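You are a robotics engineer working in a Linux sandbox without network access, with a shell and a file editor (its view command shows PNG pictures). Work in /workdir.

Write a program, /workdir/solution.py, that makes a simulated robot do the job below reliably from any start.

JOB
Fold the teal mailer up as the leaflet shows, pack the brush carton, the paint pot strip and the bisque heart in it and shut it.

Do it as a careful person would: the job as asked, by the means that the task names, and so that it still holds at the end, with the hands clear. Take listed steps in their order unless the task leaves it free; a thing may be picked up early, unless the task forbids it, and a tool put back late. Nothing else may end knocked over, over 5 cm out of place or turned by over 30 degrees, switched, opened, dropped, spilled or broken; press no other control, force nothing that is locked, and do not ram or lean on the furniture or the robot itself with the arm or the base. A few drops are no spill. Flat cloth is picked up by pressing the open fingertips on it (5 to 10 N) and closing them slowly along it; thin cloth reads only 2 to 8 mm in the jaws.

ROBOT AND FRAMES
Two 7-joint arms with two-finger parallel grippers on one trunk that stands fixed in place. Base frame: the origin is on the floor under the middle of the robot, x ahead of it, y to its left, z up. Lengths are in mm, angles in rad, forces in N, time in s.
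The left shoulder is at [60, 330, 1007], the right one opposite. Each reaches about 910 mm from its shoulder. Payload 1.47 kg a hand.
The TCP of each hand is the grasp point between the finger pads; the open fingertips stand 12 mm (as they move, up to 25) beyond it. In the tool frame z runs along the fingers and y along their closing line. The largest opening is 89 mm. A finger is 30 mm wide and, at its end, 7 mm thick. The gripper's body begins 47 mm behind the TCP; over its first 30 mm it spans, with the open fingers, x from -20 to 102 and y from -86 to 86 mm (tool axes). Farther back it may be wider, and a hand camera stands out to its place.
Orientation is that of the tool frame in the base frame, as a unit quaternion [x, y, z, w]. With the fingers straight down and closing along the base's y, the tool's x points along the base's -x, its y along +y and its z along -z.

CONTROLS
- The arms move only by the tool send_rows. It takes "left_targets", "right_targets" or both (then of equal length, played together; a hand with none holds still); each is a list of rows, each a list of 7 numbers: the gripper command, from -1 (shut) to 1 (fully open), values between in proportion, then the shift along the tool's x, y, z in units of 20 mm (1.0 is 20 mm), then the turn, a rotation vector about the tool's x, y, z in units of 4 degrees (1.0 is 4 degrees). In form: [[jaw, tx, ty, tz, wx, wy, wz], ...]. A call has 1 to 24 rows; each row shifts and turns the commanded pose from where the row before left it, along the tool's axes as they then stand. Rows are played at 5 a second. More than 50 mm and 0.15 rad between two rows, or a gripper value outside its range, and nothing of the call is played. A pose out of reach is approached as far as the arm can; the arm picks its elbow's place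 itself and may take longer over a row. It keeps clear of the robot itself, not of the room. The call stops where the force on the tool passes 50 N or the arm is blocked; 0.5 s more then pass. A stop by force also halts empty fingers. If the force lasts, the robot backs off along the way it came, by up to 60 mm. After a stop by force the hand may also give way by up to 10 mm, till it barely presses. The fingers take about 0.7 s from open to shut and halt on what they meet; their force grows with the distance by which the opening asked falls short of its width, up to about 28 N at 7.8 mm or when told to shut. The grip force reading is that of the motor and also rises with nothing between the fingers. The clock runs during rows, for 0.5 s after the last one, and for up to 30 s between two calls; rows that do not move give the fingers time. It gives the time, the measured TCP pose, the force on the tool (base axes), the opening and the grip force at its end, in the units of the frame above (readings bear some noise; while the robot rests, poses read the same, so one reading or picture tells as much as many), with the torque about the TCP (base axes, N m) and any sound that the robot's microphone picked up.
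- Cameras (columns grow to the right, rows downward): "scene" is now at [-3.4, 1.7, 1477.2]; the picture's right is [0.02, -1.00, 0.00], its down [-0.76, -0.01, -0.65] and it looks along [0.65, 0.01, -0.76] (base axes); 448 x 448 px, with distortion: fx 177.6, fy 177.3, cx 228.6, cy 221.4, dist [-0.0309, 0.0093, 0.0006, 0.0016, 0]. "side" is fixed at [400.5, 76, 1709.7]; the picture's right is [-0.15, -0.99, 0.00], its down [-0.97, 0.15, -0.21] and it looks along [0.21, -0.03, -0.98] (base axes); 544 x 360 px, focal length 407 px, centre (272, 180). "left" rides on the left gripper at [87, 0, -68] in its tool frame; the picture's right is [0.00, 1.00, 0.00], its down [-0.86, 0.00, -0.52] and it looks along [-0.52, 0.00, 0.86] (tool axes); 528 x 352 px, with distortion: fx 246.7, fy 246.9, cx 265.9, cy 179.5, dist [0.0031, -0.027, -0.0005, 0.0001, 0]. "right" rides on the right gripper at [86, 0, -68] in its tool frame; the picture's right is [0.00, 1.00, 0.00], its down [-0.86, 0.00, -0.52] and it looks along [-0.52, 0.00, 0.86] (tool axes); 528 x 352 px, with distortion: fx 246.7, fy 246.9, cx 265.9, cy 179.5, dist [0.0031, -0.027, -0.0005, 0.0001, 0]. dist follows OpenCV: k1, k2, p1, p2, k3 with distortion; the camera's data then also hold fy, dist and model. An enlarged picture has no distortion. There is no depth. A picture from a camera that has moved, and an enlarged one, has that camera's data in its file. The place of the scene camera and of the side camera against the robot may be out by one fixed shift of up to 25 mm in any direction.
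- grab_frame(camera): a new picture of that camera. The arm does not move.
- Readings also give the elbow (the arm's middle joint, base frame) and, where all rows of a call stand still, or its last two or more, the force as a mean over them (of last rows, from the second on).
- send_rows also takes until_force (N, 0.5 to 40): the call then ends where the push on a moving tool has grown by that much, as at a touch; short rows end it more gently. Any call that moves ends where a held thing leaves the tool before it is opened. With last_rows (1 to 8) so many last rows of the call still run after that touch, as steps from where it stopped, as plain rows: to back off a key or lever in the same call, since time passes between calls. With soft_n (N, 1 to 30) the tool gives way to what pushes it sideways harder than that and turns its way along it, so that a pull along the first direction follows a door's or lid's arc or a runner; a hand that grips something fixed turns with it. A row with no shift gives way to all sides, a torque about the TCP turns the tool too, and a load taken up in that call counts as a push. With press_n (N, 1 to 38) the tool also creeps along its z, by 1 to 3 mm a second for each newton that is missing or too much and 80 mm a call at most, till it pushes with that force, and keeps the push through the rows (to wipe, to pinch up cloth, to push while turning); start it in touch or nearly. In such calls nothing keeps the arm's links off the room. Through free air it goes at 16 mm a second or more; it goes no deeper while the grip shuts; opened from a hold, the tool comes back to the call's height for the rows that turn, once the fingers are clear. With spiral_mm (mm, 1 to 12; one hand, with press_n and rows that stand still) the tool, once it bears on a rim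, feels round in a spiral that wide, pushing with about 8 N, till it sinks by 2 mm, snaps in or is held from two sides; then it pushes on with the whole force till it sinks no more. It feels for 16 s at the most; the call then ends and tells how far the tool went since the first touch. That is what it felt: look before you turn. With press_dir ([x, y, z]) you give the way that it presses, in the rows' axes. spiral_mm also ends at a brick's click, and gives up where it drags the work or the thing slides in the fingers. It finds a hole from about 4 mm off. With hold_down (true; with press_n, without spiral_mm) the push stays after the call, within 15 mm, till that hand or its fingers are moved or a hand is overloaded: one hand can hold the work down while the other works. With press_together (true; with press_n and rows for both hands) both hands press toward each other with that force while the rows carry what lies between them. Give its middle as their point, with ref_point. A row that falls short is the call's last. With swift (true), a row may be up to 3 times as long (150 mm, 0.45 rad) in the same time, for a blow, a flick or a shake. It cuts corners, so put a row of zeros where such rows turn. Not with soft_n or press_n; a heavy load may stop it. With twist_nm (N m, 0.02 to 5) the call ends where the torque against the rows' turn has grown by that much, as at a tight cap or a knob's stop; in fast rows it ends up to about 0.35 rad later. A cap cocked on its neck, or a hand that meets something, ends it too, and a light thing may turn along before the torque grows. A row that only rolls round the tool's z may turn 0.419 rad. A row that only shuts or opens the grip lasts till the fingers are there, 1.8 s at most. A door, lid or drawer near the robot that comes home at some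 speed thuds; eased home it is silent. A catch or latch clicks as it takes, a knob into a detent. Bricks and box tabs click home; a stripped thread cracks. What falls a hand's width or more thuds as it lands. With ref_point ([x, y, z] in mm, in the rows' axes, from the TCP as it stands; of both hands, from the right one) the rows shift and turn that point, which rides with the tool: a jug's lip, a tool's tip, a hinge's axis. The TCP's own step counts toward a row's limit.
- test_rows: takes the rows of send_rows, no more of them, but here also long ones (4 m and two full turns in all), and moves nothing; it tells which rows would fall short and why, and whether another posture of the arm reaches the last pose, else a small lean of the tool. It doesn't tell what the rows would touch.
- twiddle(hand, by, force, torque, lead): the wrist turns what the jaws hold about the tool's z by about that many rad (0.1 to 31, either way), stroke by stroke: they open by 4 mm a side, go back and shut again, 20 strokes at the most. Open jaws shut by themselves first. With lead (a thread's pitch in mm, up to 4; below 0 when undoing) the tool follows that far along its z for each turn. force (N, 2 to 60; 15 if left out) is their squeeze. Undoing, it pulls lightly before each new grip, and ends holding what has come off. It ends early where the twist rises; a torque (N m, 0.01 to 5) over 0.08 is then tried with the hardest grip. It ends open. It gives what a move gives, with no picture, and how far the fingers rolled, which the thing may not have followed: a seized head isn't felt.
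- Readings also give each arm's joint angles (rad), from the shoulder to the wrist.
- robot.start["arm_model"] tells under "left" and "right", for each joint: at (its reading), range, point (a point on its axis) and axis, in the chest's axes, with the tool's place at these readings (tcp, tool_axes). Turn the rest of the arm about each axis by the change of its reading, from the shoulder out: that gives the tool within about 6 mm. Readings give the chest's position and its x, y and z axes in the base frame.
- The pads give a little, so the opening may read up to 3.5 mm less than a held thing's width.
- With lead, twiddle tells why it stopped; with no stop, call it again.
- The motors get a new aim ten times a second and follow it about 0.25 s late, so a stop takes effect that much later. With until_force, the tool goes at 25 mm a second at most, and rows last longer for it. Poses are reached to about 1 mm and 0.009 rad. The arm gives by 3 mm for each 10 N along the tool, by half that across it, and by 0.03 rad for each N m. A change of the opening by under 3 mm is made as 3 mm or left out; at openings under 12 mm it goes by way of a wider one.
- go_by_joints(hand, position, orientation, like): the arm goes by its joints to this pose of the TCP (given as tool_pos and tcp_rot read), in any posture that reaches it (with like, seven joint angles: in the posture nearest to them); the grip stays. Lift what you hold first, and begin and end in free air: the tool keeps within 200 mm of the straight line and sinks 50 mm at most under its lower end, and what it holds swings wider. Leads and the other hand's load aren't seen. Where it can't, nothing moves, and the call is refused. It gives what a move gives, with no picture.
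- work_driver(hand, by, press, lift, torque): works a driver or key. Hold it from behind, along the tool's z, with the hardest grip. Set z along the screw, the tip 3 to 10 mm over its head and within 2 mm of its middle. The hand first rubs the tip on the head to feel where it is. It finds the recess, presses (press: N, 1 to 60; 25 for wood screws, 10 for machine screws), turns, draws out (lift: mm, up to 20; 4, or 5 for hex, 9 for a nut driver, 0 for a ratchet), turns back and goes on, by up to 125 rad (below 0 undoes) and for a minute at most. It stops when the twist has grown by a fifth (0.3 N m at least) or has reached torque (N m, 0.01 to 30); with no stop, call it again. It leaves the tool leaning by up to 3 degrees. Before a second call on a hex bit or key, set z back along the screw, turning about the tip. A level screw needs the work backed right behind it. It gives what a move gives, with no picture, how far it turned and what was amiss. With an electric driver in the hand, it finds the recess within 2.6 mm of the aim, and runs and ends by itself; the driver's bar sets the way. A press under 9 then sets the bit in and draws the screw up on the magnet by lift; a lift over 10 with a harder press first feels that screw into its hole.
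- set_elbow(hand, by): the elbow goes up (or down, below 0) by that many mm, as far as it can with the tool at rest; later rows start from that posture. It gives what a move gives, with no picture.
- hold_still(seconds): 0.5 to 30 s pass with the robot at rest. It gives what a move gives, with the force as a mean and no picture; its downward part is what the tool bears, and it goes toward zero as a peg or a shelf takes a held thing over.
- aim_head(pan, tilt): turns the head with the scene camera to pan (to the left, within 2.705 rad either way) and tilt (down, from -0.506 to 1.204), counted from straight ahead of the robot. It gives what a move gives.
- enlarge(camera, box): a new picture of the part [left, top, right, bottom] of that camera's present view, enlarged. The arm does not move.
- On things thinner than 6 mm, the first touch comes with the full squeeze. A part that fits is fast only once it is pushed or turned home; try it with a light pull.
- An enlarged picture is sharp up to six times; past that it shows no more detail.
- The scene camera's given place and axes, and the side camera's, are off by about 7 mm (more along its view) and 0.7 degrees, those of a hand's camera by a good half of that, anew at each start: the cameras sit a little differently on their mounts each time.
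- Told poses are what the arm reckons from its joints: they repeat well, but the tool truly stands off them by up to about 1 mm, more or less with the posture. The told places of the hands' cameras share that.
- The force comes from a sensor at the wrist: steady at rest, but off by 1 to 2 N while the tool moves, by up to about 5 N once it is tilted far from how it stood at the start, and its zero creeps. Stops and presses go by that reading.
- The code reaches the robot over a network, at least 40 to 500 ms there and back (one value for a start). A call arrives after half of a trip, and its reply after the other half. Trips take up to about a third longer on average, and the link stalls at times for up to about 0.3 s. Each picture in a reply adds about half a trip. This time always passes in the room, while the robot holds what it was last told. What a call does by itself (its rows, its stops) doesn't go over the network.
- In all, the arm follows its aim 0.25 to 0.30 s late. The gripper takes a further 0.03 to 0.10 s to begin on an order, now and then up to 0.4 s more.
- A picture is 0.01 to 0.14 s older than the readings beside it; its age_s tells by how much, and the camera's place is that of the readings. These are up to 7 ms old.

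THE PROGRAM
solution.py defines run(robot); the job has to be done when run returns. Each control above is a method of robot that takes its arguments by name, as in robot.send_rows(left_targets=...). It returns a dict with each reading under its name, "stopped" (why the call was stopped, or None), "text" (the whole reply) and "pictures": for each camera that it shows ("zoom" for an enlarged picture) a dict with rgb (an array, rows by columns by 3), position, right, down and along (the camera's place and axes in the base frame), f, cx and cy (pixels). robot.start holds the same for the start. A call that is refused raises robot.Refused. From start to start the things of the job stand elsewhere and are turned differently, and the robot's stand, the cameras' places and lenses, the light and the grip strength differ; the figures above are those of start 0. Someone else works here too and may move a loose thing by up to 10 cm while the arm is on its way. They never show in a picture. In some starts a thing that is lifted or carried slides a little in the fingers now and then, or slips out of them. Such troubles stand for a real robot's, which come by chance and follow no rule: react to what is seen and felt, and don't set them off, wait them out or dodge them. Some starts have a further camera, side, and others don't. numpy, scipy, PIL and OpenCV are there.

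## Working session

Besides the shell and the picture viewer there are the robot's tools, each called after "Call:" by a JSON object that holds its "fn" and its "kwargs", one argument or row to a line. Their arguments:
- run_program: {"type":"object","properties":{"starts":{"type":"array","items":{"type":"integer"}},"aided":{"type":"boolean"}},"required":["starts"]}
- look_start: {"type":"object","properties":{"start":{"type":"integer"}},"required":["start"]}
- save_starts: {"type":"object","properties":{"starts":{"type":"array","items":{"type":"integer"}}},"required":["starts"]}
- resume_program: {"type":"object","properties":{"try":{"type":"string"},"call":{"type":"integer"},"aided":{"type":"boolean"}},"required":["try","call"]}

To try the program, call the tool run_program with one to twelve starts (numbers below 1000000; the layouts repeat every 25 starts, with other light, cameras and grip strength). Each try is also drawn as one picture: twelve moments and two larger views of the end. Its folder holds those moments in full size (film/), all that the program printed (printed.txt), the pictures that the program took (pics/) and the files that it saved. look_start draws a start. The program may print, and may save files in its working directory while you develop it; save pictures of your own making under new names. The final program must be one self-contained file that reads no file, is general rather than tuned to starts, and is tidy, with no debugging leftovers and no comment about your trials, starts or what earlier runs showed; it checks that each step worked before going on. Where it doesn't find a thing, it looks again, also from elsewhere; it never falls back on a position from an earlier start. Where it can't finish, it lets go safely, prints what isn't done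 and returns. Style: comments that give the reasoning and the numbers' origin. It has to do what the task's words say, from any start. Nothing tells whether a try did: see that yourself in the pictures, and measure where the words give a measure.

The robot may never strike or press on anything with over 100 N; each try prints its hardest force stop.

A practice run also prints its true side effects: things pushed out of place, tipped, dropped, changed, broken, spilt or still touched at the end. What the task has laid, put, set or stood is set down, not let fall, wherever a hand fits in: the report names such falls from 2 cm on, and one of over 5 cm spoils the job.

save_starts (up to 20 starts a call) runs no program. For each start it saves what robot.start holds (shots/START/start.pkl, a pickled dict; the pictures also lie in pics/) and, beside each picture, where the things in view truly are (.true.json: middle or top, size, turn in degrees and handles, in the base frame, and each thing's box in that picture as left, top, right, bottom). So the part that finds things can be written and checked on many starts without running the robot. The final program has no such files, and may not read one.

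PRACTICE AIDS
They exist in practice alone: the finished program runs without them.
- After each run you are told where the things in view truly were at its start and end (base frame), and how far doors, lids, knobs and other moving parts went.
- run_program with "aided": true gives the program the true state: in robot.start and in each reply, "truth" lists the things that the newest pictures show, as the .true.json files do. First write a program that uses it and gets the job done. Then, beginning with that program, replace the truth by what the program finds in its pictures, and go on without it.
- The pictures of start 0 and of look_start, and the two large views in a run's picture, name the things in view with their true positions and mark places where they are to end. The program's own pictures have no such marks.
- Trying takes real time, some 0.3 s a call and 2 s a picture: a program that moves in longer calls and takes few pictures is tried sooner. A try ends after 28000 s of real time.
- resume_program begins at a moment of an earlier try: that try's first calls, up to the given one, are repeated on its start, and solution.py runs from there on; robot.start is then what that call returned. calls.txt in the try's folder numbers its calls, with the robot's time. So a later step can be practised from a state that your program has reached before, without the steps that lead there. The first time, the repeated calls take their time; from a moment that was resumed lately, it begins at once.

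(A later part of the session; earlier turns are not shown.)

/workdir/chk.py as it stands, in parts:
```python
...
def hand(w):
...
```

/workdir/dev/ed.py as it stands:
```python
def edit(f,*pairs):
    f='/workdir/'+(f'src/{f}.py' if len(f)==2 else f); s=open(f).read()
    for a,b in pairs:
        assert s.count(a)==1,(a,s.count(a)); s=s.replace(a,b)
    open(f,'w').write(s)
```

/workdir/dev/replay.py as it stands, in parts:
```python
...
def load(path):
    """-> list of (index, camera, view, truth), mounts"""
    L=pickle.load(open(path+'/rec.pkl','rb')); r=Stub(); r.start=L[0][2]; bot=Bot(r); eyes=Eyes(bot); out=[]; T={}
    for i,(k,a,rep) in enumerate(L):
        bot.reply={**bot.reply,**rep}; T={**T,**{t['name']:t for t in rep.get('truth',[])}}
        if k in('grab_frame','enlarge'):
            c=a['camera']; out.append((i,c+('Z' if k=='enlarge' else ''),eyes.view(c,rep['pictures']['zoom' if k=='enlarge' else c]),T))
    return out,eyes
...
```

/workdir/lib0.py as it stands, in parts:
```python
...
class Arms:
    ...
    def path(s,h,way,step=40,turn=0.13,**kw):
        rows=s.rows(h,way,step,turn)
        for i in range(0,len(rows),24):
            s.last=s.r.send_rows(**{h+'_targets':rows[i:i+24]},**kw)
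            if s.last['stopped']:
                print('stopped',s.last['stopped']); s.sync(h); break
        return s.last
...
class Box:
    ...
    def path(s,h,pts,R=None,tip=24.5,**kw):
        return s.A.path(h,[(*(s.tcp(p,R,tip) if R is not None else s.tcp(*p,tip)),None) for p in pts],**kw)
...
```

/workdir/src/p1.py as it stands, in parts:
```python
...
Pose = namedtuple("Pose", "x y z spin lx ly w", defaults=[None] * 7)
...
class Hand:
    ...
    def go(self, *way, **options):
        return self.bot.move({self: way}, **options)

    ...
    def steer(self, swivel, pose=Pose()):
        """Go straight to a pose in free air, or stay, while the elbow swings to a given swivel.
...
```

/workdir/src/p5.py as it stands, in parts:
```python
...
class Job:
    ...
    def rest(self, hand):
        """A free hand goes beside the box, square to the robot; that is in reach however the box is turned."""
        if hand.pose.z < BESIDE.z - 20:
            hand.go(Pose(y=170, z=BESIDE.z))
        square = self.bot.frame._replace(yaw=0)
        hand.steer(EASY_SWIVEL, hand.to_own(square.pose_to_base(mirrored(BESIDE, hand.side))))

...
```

```bash
cd /workdir; cat src/p4.py; cat dev/run_survey.py dev/replay.py
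```

```text
class Table:
    """The table's front and left edge, and the tall things on it (socket post, leaflet).
    The robot stands square to it. Its top is brighter than they are, and than the floor."""

    X_RANGE, Y_RANGE, CELL = (340, 1000), (-600, 600), 4
    TALL = 200  # the height up to which the hands keep off what stands on it

    def __init__(self, views, box, places):
        self.z = box["z"]
        self.frame = Frame(0, 0, self.z, 0)
        self.points = grid(self.frame, self.X_RANGE, self.Y_RANGE, self.CELL)
        xs, ys = self.points[:, 0, 0], self.points[0, :, 1]
        known = self.grown(self.cover(box), 8)
        rim = self.grown(known, 40) & ~known
        for thing, place in places.items():
            known |= self.grown(self.hull([footprint(thing, place)]), 20)
        layers = []
        for rgb, seen in (view.sample(view.rgb, self.points) for view in views):
            if (seen & rim).sum() > 300:
                light = rgb.mean(-1)
                layers.append(np.ma.array(light / np.percentile(light[seen & rim], 70), mask=~seen | known))
        light = np.ma.median(np.ma.array(layers), axis=0)  # what only one view hides drops out
        self.front = self.rise(xs, np.ma.median(light[:, abs(ys - box["y"]) < 330], axis=1), xs < box["x"])
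        near = (xs > self.front + 20) & (xs < self.front + 300)
        self.left = self.rise(ys[::-1], np.ma.median(light[near], axis=0)[::-1], ys[::-1] > box["y"] + 150)
        top = (xs[:, None] > self.front + 4) & (ys < self.left - 4)
        # A tall thing is a wide patch, shadow and all; its foot is the darker part of that.
        shade = top & (light.filled(1) < 0.9)
        patches, count = ndimage.label(self.grown(~self.grown(~shade, 16), 16))
        feet = [self.points[(patches == number + 1) & (light.filled(1) < 0.72)] for number in range(count)]
        self.taken = self.hull([foot for foot in feet if len(foot) > 100])
        self.free = top & ~self.taken & (known | ~light.mask)
        beside = self.points[self.taken & (xs[:, None] < self.front + 200) & (ys < box["y"])]
        self.right = beside[:, 1].max(initial=ys[0])  # where the free room at the front edge ends
        outline = self.points[self.taken & self.grown(~self.taken, 4)]
        self.obstacles = np.vstack([outline + z * Z for z in range(0, self.TALL + 1, 20)])

    @staticmethod
    def rise(places, light, allowed):
        """Where the light rises most, over a stretch of three cells."""
        gain = ((light[3:] - light[:-3]) * allowed[3:]).filled(0)
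        slope, first = np.diff(light.filled(0)).clip(1e-6), gain.argmax()
        return np.average((places[1:] + places[:-1])[first:first + 3] / 2, weights=slope[first:first + 3])

    def cover(self, box):
        return outline_of(box, self.frame, self.X_RANGE, self.Y_RANGE, self.CELL) > 0

    def hull(self, clouds):
        """The cells within the convex hull of any of these sets of points."""
        mask = np.zeros(self.points.shape[:2], np.uint8)
        for cloud in clouds:
            cells = (cloud[:, :2] - self.points[0, 0, :2]) / self.CELL
            cv2.fillConvexPoly(mask, cv2.convexHull(np.int32(cells[:, ::-1].round())), 1)
        return mask > 0

    def grown(self, mask, mm):
        return ndimage.distance_transform_edt(~mask) * self.CELL <= mm

    def at(self, mask, points):
        """The mask's values under base-frame points."""
        cells = np.clip((points[..., :2] - self.points[0, 0, :2]) / self.CELL, 0, np.array(mask.shape) - 1)
        return mask[tuple(np.moveaxis(np.int32(cells.round()), -1, 0))]

    def blot(self, view):
        """Mask the tall things in a view, for the leaflet's drawings are as teal as the mailer."""
        rays = view.rays()
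        hits = view.eye + rays * (view.eye[2] - self.z) / np.maximum(-rays[..., 2:], 0.01)
        view.hide(self.at(self.taken, hits) | (hits[..., 0] > self.X_RANGE[1]))


# ----------------------------------------------------------- the things to pack

# loops: the outlines of the top, X along the thing's length. spots: (x, y, warmth) of places on
# the top; warmth is (red - blue) / (red + blue). All measured on close-up pictures.
# least: the score that a match needs; the plainer the thing, the better clutter can mimic it.
Thing = namedtuple("Thing", "name length width loops spots least")
THING_HEIGHT = 16

CARTON = Thing("brush carton", 85, 28, (((-42.5, -14), (42.5, -14), (42.5, 14), (-42.5, 14)),),
               ((-35, 0, 0.11), (0, 0, 0.1), (35, 0, 0.11)), 0.38)
STRIP = Thing("paint pot strip", 76, 24,
              tuple(tuple((x + 12 * c, 12 * s) for c, s in map(cos_sin, range(0, 360, 20))) for x in (-26, 0, 26)),
              ((-26, 0, 0.4), (0, 0, 0.4), (26, 0, -0.32)), 0.25)  # a red, a yellow and a blue lid
HEART_HALF = ((2.5, -20.5), (6, -14.5), (13, -8), (20, -1), (23.5, 4.5), (24.5, 10), (23, 15.5), (18, 20.5),
              (12, 22.5), (5, 21.5))
HEART = Thing("bisque heart", 49, 45, (((0, -22.5), *HEART_HALF, (0, 18), *((-x, y) for x, y in HEART_HALF[::-1])),),
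              ((-12, 9, 0.03), (12, 9, 0.03), (0, -5, 0.03)), 0.47)
THINGS = (CARTON, STRIP, HEART)


def rim_of(thing):
    """Points all round a thing's top, 4 mm apart, and the outline's bearing at each."""
    points, bearings = [], []
    for loop in thing.loops:
        corners = np.array([*loop, loop[0]]) @ (1, 1j)
        along = np.r_[0, np.cumsum(abs(np.diff(corners)))]
        behind, here, ahead = (np.interp(np.arange(2, along[-1], 4) + d, along, corners) for d in (-1, 0, 1))
        points += zip(here.real, here.imag)
        bearings += list(np.angle(ahead - behind, deg=True))
    return np.array(points), np.array(bearings)


def footprint(thing, place):
    return place.to_base(at_height(rim_of(thing)[0], 0))


def match_thing(thing, views, middle, radius, cell, yaws):
    """The best place for a thing within a radius of a point, as (score, frame). The views are
    laid into the plane of its top, where only its top's outline is the same in all of them.
    The heart has the table's colour, so it is edges that are scored, less any wrong colour."""
    pad, count = int(46 / cell), int(radius / cell)  # no thing reaches 46 mm from its middle
    span = (-(pad + count) * cell, (pad + count) * cell)
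    points = grid(Frame(*middle[:2], middle[2] + THING_HEIGHT, 0), span, span, cell)
    edges, warmth, weight = (np.zeros(points.shape[:2], kind) for kind in (np.complex64, np.float32, np.float32))
    for view in views:
        pixel = np.linalg.norm(view.eye - middle) / view.focal[0]
        rgb, seen = view.sample(cv2.GaussianBlur(view.rgb, (0, 0), 0.4 * cell / pixel), points)
        seen = ndimage.binary_erosion(seen, iterations=2)
        blur = max(0.6, 0.6 / cell)
        logs = np.log(cv2.GaussianBlur(rgb, (0, 0), blur) + 0.05)
        slopes = (cv2.Sobel(logs, -1, 0, 1) + 1j * cv2.Sobel(logs, -1, 1, 0)) * blur / 8
        strength = np.linalg.norm(slopes, axis=-1)
        crest = strength / (cv2.dilate(strength, np.ones((3, 3))) + 1e-6)
        # Squaring doubles an edge's angle: dark-to-light equals light-to-dark, and clutter cancels.
        # Beyond a step of a few per cent its strength hardly counts.
        edges -= seen * crest * (slopes ** 2).sum(-1) / (strength ** 2 + 0.02 ** 2)
        red, _, blue = cv2.split(cv2.blur(rgb, (int(10 / cell),) * 2))
        warmth += seen * (red - blue) / (red + blue + 0.01)
        weight += seen
    edges, warmth = edges / (weight + 0.1), warmth / (weight + 0.1)
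    rim, bearings = rim_of(thing)
    sides = [np.flatnonzero(np.round(bearings / 90) % 4 == side) for side in range(4)]

    def moved(image, point):
        i, j = np.int32(np.round(point / cell)) + pad
        return image[i:i + 2 * count + 1, j:j + 2 * count + 1]

    best = (-np.inf,)
    for yaw in yaws:
        turn = rotation(Z, yaw)[:2, :2]
        backwards = np.complex64(np.exp(-2j * np.radians(bearings + yaw)))
        shares = [sum(moved(edges, turn @ rim[i]) * backwards[i] for i in side).real / len(side) for side in sides]
        score = np.prod(np.maximum(shares, 0), axis=0) ** 0.25  # asks for all four sides; a long edge gives two
        score -= sum(abs(moved(warmth, turn @ spot[:2]) - spot[2]) for spot in thing.spots) / 2
        i, j = np.unravel_index(score.argmax(), score.shape)
        best = max(best, (score[i, j], Frame(*points[i + pad, j + pad, :2], middle[2], yaw)))
    return best


def find_thing(thing, views, middle, radius):
    """Where a thing lies within a radius of a point, on something as high as that point; or None."""
    _, place = match_thing(thing, views, middle, radius, 2, range(-180, 180, 6))
    score, place = match_thing(thing, views, place[:3], 6, 0.5, place.yaw + np.arange(-7, 8))
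    return place if score > thing.least else None
def run(robot):
    robot=Rec(robot)
    try:
        bot=Bot(robot); eyes=Eyes(bot); box=locate_blank(bot,eyes)
        views=calibrate(bot,eyes,box)
        T={}
        for k,a,r in robot.log:
            for t in r.get('truth',[]): T[t['name']]=t
        m=T['teal mailer']
        print('t',bot.reply['time'],'err',np.round([box['x']-m['centre'][0],box['y']-m['centre'][1],box['z']-750,wrap(box['yaw']-m['yaw']-90)],2),'misfit',[round(misfit(box,[v]),2) for v in views])
        bot.frame=Frame(*frame_of(box).to_base([60,0,0]),0)
        bot.both(Pose(-60,230,LOOK_HEIGHT,w=OPEN)); eyes.zoom(frame_of(box).to_base([60,0,0]),430)
        bot.frame=Frame(0,0,750,0)
        for name,hand in (('paint pot strip',bot.left),('brush carton',bot.right),('bisque heart',bot.right)):
            t=T[name]; x,y=t['centre'][:2]
            d=unit(hand.arm.shoulder[:2]-(x,y)); far=np.linalg.norm(hand.arm.shoulder[:2]-(x,y)); lean=d*np.clip((far-640)/4,0,35)
            spins=[mirrored(Pose(0,0,0,t['yaw']+90+180*k,0,0,0),hand.side).spin for k in range(-4,4)]
            sp=min((s for s in spins if 185<s<470),key=lambda s:abs(s-240))
            hand.go(Pose(z=220)); hand.go(Pose(x+2*lean[0],hand.side*(y+2*lean[1]),220,sp,lean[0],lean[1]*hand.side))
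            eyes.grab(hand.name)
            if hand.side>0 or y>T.get('drying fan plug',{'centre':[0,-422]})['centre'][1]+190:
                hand.go(Pose(x+lean[0],hand.side*(y+lean[1]),50)); eyes.grab(hand.name)
            hand.go(Pose(z=220))
    finally: robot.save()
"""dev: rebuild calibrated views from a recording. exec after the program's source."""
import pickle,sys,os
sys.path.insert(0,'/workdir')
class Stub:
    class Refused(Exception): pass
def load(path):
    """-> list of (index, camera, view, truth), mounts"""
    L=pickle.load(open(path+'/rec.pkl','rb')); r=Stub(); r.start=L[0][2]; bot=Bot(r); eyes=Eyes(bot); out=[]; T={}
    for i,(k,a,rep) in enumerate(L):
        bot.reply={**bot.reply,**rep}; T={**T,**{t['name']:t for t in rep.get('truth',[])}}
        if k in('grab_frame','enlarge'):
            c=a['camera']; out.append((i,c+('Z' if k=='enlarge' else ''),eyes.view(c,rep['pictures']['zoom' if k=='enlarge' else c]),T))
    return out,eyes
def survey(path):
    V,eyes=load(path); views=[v for _,_,v,_ in V[1:9]]; m=V[8][3]['teal mailer']
    box=flat_blank(Frame(*m['centre'][:2],750,m['yaw']+90))
    fit(box,views,dict(x=50,y=50,yaw=15),[(mo,*(HEAD_MOUNT if c=='scene' else HAND_MOUNT)) for c,mo in eyes.mounts.items()])
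    return V,box
def save(ims,cols,name='a',k=1):
    h=max(i.shape[0] for i in ims); w=max(i.shape[1] for i in ims); rows=-(-len(ims)//cols); W=np.zeros((h*rows,w*cols,3),np.float32)
    for n,i in enumerate(ims):
        if i.ndim==2: i=np.dstack([i]*3)
        W[n//cols*h:n//cols*h+i.shape[0],n%cols*w:n%cols*w+i.shape[1]]=i
    W=cv2.resize(W,None,fx=k,fy=k,interpolation=cv2.INTER_CUBIC) if k!=1 else W
    cv2.imwrite(f'/workdir/v/{name}.png',np.uint8(W.clip(0,1)*255)[...,::-1])
```

```bash
cd /workdir; python3 - <<'E'
import sys; sys.path.insert(0,'/workdir/dev')
from ed import edit
edit('p5',
("""    hand.steer(25, Pose(-55, 55, 120, 450, 0, 27, 36))
    if hand is job.right:
        hand.steer(-5)
""","""    above = Pose(-55, 55, 120, 450, 0, 27, 36)
    if hand is job.left:
        hand.steer(25, above)
    else:
        hand.go(above)
        hand.steer(-5)
"""),
("""        job.rest(hand)
        hand.steer(60, LOW._replace(y=170, z=100))
    hand.go(LOW)
""","""        job.rest(hand)
        hand.go(LOW._replace(y=170, z=100))
        hand.steer(60)
    hand.go(LOW)
"""),
("""    hand.steer(55 if hand is job.left else 35, Pose(SIDE_X, 215, 100, 180, 0, 45, 0))
""","""    hand.steer(55 if hand is job.left else 35)
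    hand.go(Pose(SIDE_X, 215, 100, 180, 0, 45, 0))
"""))
E
export OMP_NUM_THREADS=1 OPENBLAS_NUM_THREADS=1; (timeout 200 python3 dev/t_fake.py 0 1 3 > /tmp/f1.txt &) ; timeout 200 python3 dev/t_fake.py 7 12 19 > /tmp/f2.txt; sleep 3; cat /tmp/f1.txt /tmp/f2.txt
```

```text
0 E480.0 yc98.0 t=715 cpu=13 carton:r90/0>(76,-290) strip:l90/12>(316,214) carton:r90/12>box strip:l270/-12>(76,238) strip:l90/12>box heart:r0/12>box 
      shut_lid:137 l:J2sw=-0.37 l:SWING=-112
1 E430.0 yc-2.0 t=695 cpu=12 carton:r0/0>(246,-238) carton:r90/12>box strip:l180/12>(126,266) strip:l270/12>box heart:r0/12>box 
      come_low:368 r:NEAR=264 | come_low:369 r:NEAR=257 | fold_side_wall:428 r:NEAR=266 r:ARMPOST=16 r:J5=0.10 | fold_side_wall:429 r:J5=0.13 | fold_side_wall:430 r:J5=0.02 | fold_side_wall:431 r:J5=0.02 r:ARMPOST=25 | fold_side_wall:433 r:J5=0.03 | fold_side_wall:434 r:J5=0.06 r:J6=0.13 r:J7=0.02 r:J4straight=0.53 | fold_side_wall:435 r:J5=0.07 | fold_side_wall:437 r:J5=0.14 r:UNREACH=-181 r:J6=0.02 r:J4straight=0.50 | fold_side_wall:439 r:UNREACH=-9 r:J6=0.04 r:J4straight=0.59 | fold_side_wall:443 r:UNREACH=-87 r:J6=0.03 r:J4straight=0.50 | fold_side_wall:444 r:J6=0.04 | fold_side_wall:445 r:J6=0.05 r:J4straight=0.50 r:UNREACH=-84 | fold_side_wall:446 r:J6=0.02 r:J4straight=0.50 r:UNREACH=-122 | fold_side_wall:447 r:UNREACH=-52 r:J6=0.02 r:J4straight=0.50 | fold_side_wall:449 r:UNREACH=-145 r:J6=0.02 r:J4straight=0.50 | fold_side_wall:450 r:UNREACH=-138 r:J6=0.02 r:J4straight=0.50 | fold_side_wall:451 r:J6=0.09 r:J5=0.13 | take_box:308 r:J5=0.13 | take_box:315 r:J5=0.16 r:J7=0.02 | take_box:316 r:J7=-2.35 | take_box:317 r:J7=0.02 | take_box:318 r:UNREACH=-9 r:J7=0.02 | take_box:319 r:J7=0.02 | bring_box:340 r:J7=0.02 r:J6=0.13 r:UNREACH=-45 r:J4straight=0.50 | fold_side_wall:432 r:UNREACH=-48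 r:J6=0.10 r:J7=0.02 r:J4straight=0.50 | let_box_go:328 r:J7=0.02 | let_box_go:329 r:J7=0.02 r:J6=0.02 | let_box_go:330 r:J6=0.08 r:J7=-0.14 r:J5=0.14 | pack:303 r:J5=0.15 | shut_lid:128 l:J7=0.10
3 E430.0 yc148.0 t=650 cpu=11 strip:l0/0>(342,236) carton:r270/12>box strip:l90/12>box heart:r315/12>box 
      lift_front_wall:270 l:J7=0.19 | fold_side_wall:431 l:J7=0.14 | fold_side_wall:433 l:J7=0.16 | fetch:187 l:J7=0.16 | fetch:188 l:J7=0.16 | fetch:213 l:J7=0.20 | look_in_box:274 r:J4straight=0.63
7 E480.0 yc98.0 t=727 cpu=15 strip:l90/-12>(316,214) carton:r90/12>box strip:l90/-12>(76,238) strip:l270/12>box heart:r270/-24>(76,-122) heart:r90/12>box 
      shut_lid:137 l:J2sw=-0.37 l:SWING=-112
12 E430.0 yc48.0 t=671 cpu=11 strip:l0/0>(342,240) carton:r90/12>box strip:l270/12>box heart:r0/12>box 
      fold_side_wall:431 r:NEAR=268 | fetch:188 r:J7=0.19 | fetch:202 r:J7=0.19 | fetch:203 r:J7=0.18 | fetch:208 r:J7=0.18 | fetch:212 r:J7=0.18 | shut_lid:137 l:J2sw=-0.26 l:SWING=-73
19 E480.0 yc-2.0 t=714 cpu=14 strip:l270/-12>(316,266) carton:r90/12>box strip:l90/12>(76,266) strip:l90/12>box heart:r0/24>(76,-94) heart:r0/12>box 
      fold_side_wall:428 r:J5=0.09 | fold_side_wall:429 r:J5=0.12 | fold_side_wall:430 r:J5=0.02 | fold_side_wall:431 r:J5=0.02 | fold_side_wall:433 r:J5=0.03 | fold_side_wall:434 r:J5=0.05 r:UNREACH=-140 r:J6=0.12 r:J7=0.02 r:J4straight=0.50 | fold_side_wall:435 r:J5=0.07 | fold_side_wall:437 r:J5=0.12 r:J4straight=0.50 r:UNREACH=-238 r:J6=0.02 | fold_side_wall:439 r:UNREACH=-136 r:J6=0.04 r:J4straight=0.50 | fold_side_wall:443 r:UNREACH=-144 r:J6=0.03 r:J4straight=0.50 | fold_side_wall:444 r:UNREACH=-130 r:J6=0.04 r:J4straight=0.50 | fold_side_wall:445 r:UNREACH=-67 r:J6=0.05 r:J4straight=0.50 | fold_side_wall:446 r:UNREACH=-168 r:J6=0.02 r:J4straight=0.50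 | fold_side_wall:447 r:UNREACH=-49 r:J6=0.02 r:J4straight=0.50 | fold_side_wall:449 r:UNREACH=-196 r:J6=0.02 r:J4straight=0.50 | fold_side_wall:450 r:UNREACH=-205 r:J6=0.02 r:J4straight=0.50 | fold_side_wall:451 r:J6=0.07 r:J5=0.09 | take_box:308 r:J5=0.09 | take_box:315 r:J5=0.12 r:J7=0.02 | take_box:316 r:J7=-2.36 | take_box:317 r:J7=0.02 | take_box:318 r:UNREACH=-9 r:J7=0.02 | take_box:319 r:J7=0.02 | bring_box:340 r:J7=0.02 r:J4straight=0.50 r:UNREACH=-148 r:J6=0.11 | fold_side_wall:432 r:UNREACH=-145 r:J6=0.09 r:J7=0.02 r:J4straight=0.50 | let_box_go:328 r:J7=0.02 | let_box_go:329 r:J7=0.02 r:J6=0.03 | let_box_go:330 r:J6=0.08 r:J7=-0.20 r:J5=0.12 | pack:303 r:J5=0.14 | withdraw:176 l:J7=0.08 | shut_lid:128 l:J7=0.14
```

```bash
cd /workdir; export OMP_NUM_THREADS=1 OPENBLAS_NUM_THREADS=1; TRACE=r timeout 200 python3 dev/t_fake.py 1 > /tmp/f1.txt; grep -n "" /tmp/f1.txt | awk -F: '$2~/take_box|come_low|fold_|let_box|bring/' | cut -c1-150 | head -70; python3 -c "
import pickle
s=pickle.load(open('shots/1/start.pkl','rb')); print(s['arm_model']['right']['range'])"
```

```text
43:take_box:315           r [-0.68  0.39  1.36  2.3   0.01  0.48  2.16] sw 22 [435.  19. 892.]
44:take_box:316           r [ 1.36  0.13 -0.73  2.25  0.8   0.66  1.61] sw -5 [435.  19. 892.]
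45:take_box:317           r [ 1.34  0.2  -0.71  2.23  0.9   0.66  1.53] sw -8 [441.  19. 872.]
46:take_box:318           r [ 1.26  0.46 -0.57  2.14  1.23  0.61  1.29] sw -14 [443.  46. 789.]
47:take_box:319           r [ 1.26  0.46 -0.57  2.14  1.23  0.61  1.29] sw -14 [443.  46. 789.]
48:bring_box:340          r [ 0.97  0.73 -0.57  1.7   1.05  1.02  1.07] sw -21 [539.  32. 789.]
49:let_box_go:328         r [ 0.97  0.72 -0.57  1.7   1.05  1.02  1.08] sw -21 [539.  32. 789.]
50:let_box_go:329         r [ 0.88  0.49 -0.73  1.74  0.84  1.25  1.05] sw -19 [564. -89. 902.]
51:let_box_go:330         r [-0.93  0.66  1.19  2.14  0.3   0.61 -1.67] sw 35 [ 550. -122.  877.]
52:bring_box:339          r [-0.93  0.66  1.19  2.14  0.3   0.61 -1.67] sw 35 [ 550. -122.  877.]
53:bring_box:342          r [-0.93  0.66  1.19  2.14  0.3   0.61 -1.67] sw 35 [ 550. -122.  877.]
54:come_low:367           r [-0.93  0.66  1.19  2.14  0.3   0.61 -1.67] sw 35 [ 550. -122.  877.]
55:come_low:368           r [-1.17  1.41  1.45  2.72  0.45 -0.45 -1.95] sw 81 [468. -79. 859.]
56:come_low:369           r [-1.08  1.11  1.13  2.71 -0.55 -0.46 -0.98] sw 60 [468. -79. 859.]
57:come_low:370           r [-0.88  1.26  0.97  2.58 -0.56 -0.56 -1.08] sw 64 [479. -57. 799.]
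58:fold_front_ear:378     r [-0.62  1.3   0.93  2.56 -0.43 -0.78 -1.14] sw 65 [448.  -2. 780.]
59:fold_front_ear:379     r [-0.52  1.34  0.98  2.31 -0.4  -0.62 -1.09] sw 64 [516.  34. 780.]
60:fold_front_ear:381     r [-0.7   1.32  0.95  2.45 -0.49 -0.61 -1.1 ] sw 65 [494. -15. 780.]
61:fold_front_ear:382     r [-0.88  1.26  0.97  2.58 -0.56 -0.56 -1.08] sw 64 [479. -57. 799.]
62:come_low:370           r [-0.88  1.26  0.97  2.58 -0.56 -0.56 -1.08] sw 64 [479. -57. 799.]
63:fold_back_ear:394      r [-0.89  1.46  1.05  2.2  -0.65 -0.22 -1.06] sw 71 [589. -71. 780.]
64:fold_back_ear:395      r [-0.82  1.37  0.98  2.34 -0.61 -0.41 -1.05] sw 67 [540. -49. 780.]
65:fold_back_ear:396      r [-0.75  1.36  0.98  2.33 -0.57 -0.46 -1.05] sw 66 [538. -29. 780.]
66:fold_back_ear:398      r [-0.72  1.39  1.    2.23 -0.57 -0.39 -1.04] sw 67 [566. -23. 780.]
67:fold_back_ear:399      r [-0.65  1.39  1.01  2.18 -0.53 -0.41 -1.03] sw 66 [573.  -3. 780.]
68:fold_back_ear:400      r [-0.65  1.4   1.01  2.17 -0.54 -0.4  -1.03] sw 66 [576.  -3. 780.]
69:fold_back_ear:402      r [-0.65  1.39  1.01  2.18 -0.53 -0.41 -1.03] sw 66 [573.  -3. 780.]
70:fold_back_ear:403      r [-0.77  1.38  0.99  2.28 -0.59 -0.41 -1.04] sw 67 [553. -35. 780.]
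71:fold_back_ear:404      r [-0.87  1.25  0.96  2.57 -0.59 -0.56 -1.05] sw 63 [479. -57. 799.]
72:fold_side_wall:428     r [-1.09  1.07  1.16  2.71 -0.58 -0.45 -0.93] sw 58 [468. -79. 869.]
73:fold_side_wall:428     r [-0.44  0.93  0.79  1.41 -2.92 -0.91  1.52] sw 35 [ 550. -122.  877.]
74:fold_side_wall:429     r [-0.44  0.93  0.79  1.41 -2.92 -0.91  1.52] sw 35 [ 550. -122.  877.]
75:fold_side_wall:430     r [-1.02  0.66  1.3   2.21 -3.03 -0.27  0.42] sw 37 [ 461. -120.  867.]
76:fold_side_wall:431     r [-1.07  1.01  1.15  2.28 -3.03 -0.09  0.06] sw 51 [ 456. -131.  795.]
77:fold_side_wall:433     r [-0.89  1.04  1.1   2.19 -3.   -0.03  0.08] sw 51 [477. -87. 783.]
78:fold_side_wall:434     r [-0.91  1.01  1.12  2.2  -2.99 -0.04  0.08] sw 50 [475. -92. 792.]
79:fold_side_wall:435     r [-0.68  0.9   1.14  2.02 -2.84 -0.08  0.17] sw 46 [514. -12. 859.]
80:fold_side_wall:437     r [-0.7   0.97  1.13  2.04 -2.88 -0.04  0.14] sw 48 [510. -20. 835.]
81:fold_side_wall:437     r [-0.65  1.02  1.13  1.99 -2.89 -0.02  0.14] sw 51 [520.  -0. 833.]
82:fold_side_wall:437     r [-0.26  0.74  0.77  1.83 -2.69 -0.21  0.25] sw 28 [525.  12. 829.]
83:fold_side_wall:437     r [ 0.49  0.75  0.03  1.39 -2.79 -0.68  0.72] sw 1 [530.  21. 823.]
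84:fold_side_wall:437     r [ 0.66  1.03 -0.14  0.9  -2.9  -1.07  0.94] sw -7 [532.  25. 813.]
85:fold_side_wall:437     r [ 0.64  1.55 -0.47  0.5  -2.68 -1.64  1.12] sw -27 [532.  26. 803.]
86:fold_side_wall:437     r [ 0.79  1.42 -1.02  0.5  -2.14 -1.54  0.95] sw -57 [532.  25. 794.]
87:fold_side_wall:437     r [ 0.62  1.52 -1.54  0.5  -1.61 -1.62  1.03] sw -87 [529.  20. 794.]
88:fold_side_wall:439     r [ 0.88  1.52 -1.57  0.59 -1.6  -1.62  0.74] sw -89 [528.  17. 793.]
89:fold_side_wall:443     r [ 0.92  1.52 -1.59  0.7  -1.58 -1.62  0.67] sw -90 [522.   4. 794.]
90:fold_side_wall:444     r [ 0.93  1.54 -1.59  0.71 -1.58 -1.61  0.67] sw -90 [522.   4. 784.]
91:fold_side_wall:445     r [ 0.68  1.53 -1.58  0.5  -1.57 -1.61  0.95] sw -90 [526.  13. 784.]
92:fold_side_wall:446     r [ 0.61  1.43 -1.57  0.5  -1.59 -1.64  1.01] sw -88 [526.  13. 853.]
93:fold_side_wall:447     r [ 0.74  1.44 -1.58  0.5  -1.61 -1.64  0.87] sw -88 [535.  14. 842.]
94:fold_side_wall:450     r [ 1.16  1.22 -1.5   1.23 -1.93 -1.63  0.39] sw -75 [486. -41. 904.]
95:fold_side_wall:451     r [-0.44  0.93  0.8   1.41 -2.92 -0.91  1.52] sw 35 [ 550. -122.  877.]
96:take_box:308           r [-0.44  0.93  0.8   1.41 -2.92 -0.91  1.52] sw 35 [ 550. -122.  877.]
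97:take_box:315           r [ 1.27  1.02 -1.33  1.67 -1.58 -1.31  3.03] sw -57 [502.  20. 890.]
98:take_box:315           r [ 1.37  1.08 -1.41  1.62 -1.58 -1.3   3.03] sw -63 [492.  50. 892.]
99:take_box:316           r [ 1.06  0.65 -0.73  1.55 -2.19 -0.86  3.03] sw -24 [492.  50. 892.]
100:take_box:317           r [ 1.26  0.86 -1.11  1.6  -1.84 -1.04  3.03] sw -44 [497.  47. 872.]
101:take_box:318           r [ 1.24  1.13 -1.15  1.56 -1.55 -1.09  3.03] sw -56 [511.  70. 789.]
102:take_box:319           r [ 1.22  1.12 -1.1   1.54 -1.57 -1.05  3.03] sw -53 [511.  70. 789.]
103:bring_box:340          r [ 0.57  1.51 -1.1   0.5  -1.57 -1.53  3.03] sw -63 [539.  32. 789.]
104:fold_side_wall:432     r [ 0.49  1.5  -0.88  0.52 -1.55 -1.56  3.03] sw -50 [543.  22. 798.]
105:fold_side_wall:434     r [ 0.64  1.46 -1.07  0.53 -1.6  -1.51  3.03] sw -61 [539.  32. 789.]
106:bring_box:340          r [ 0.99  1.25 -1.09  1.26 -1.56 -1.33  3.03] sw -57 [523.  46. 789.]
107:let_box_go:328         r [ 0.99  1.25 -1.08  1.25 -1.57 -1.32  3.03] sw -57 [523.  46. 789.]
108:let_box_go:329         r [ 1.06  1.12 -1.41  1.62 -1.6  -1.63  3.03] sw -65 [505. -76. 902.]
109:let_box_go:330         r [-0.44  0.93  0.79  1.41 -2.92 -0.91  1.52] sw 35 [ 550. -122.  877.]
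145:fold_lid_flaps:74      r [-0.69  0.8   1.04  1.64  0.25  0.95 -1.53] sw 39 [ 642. -124.  940.]
146:fold_lid_flaps:75      r [-0.69  0.8   1.04  1.64  0.25  0.95 -1.53] sw 39 [ 642. -124.  940.]
154:fold_lid_flaps:82      r [-0.6   1.15  1.15  1.83  0.42  0.51 -1.79] sw 57 [598.  15. 856.]
[[-3.05433, 3.05433], [-2.02458, 2.05949], [-3.05433, 3.05433], [-0.05236, 3.15905], [-3.05433, 3.05433], [-1.65806, 3.10669], [-3.05433, 3.05433]]
```

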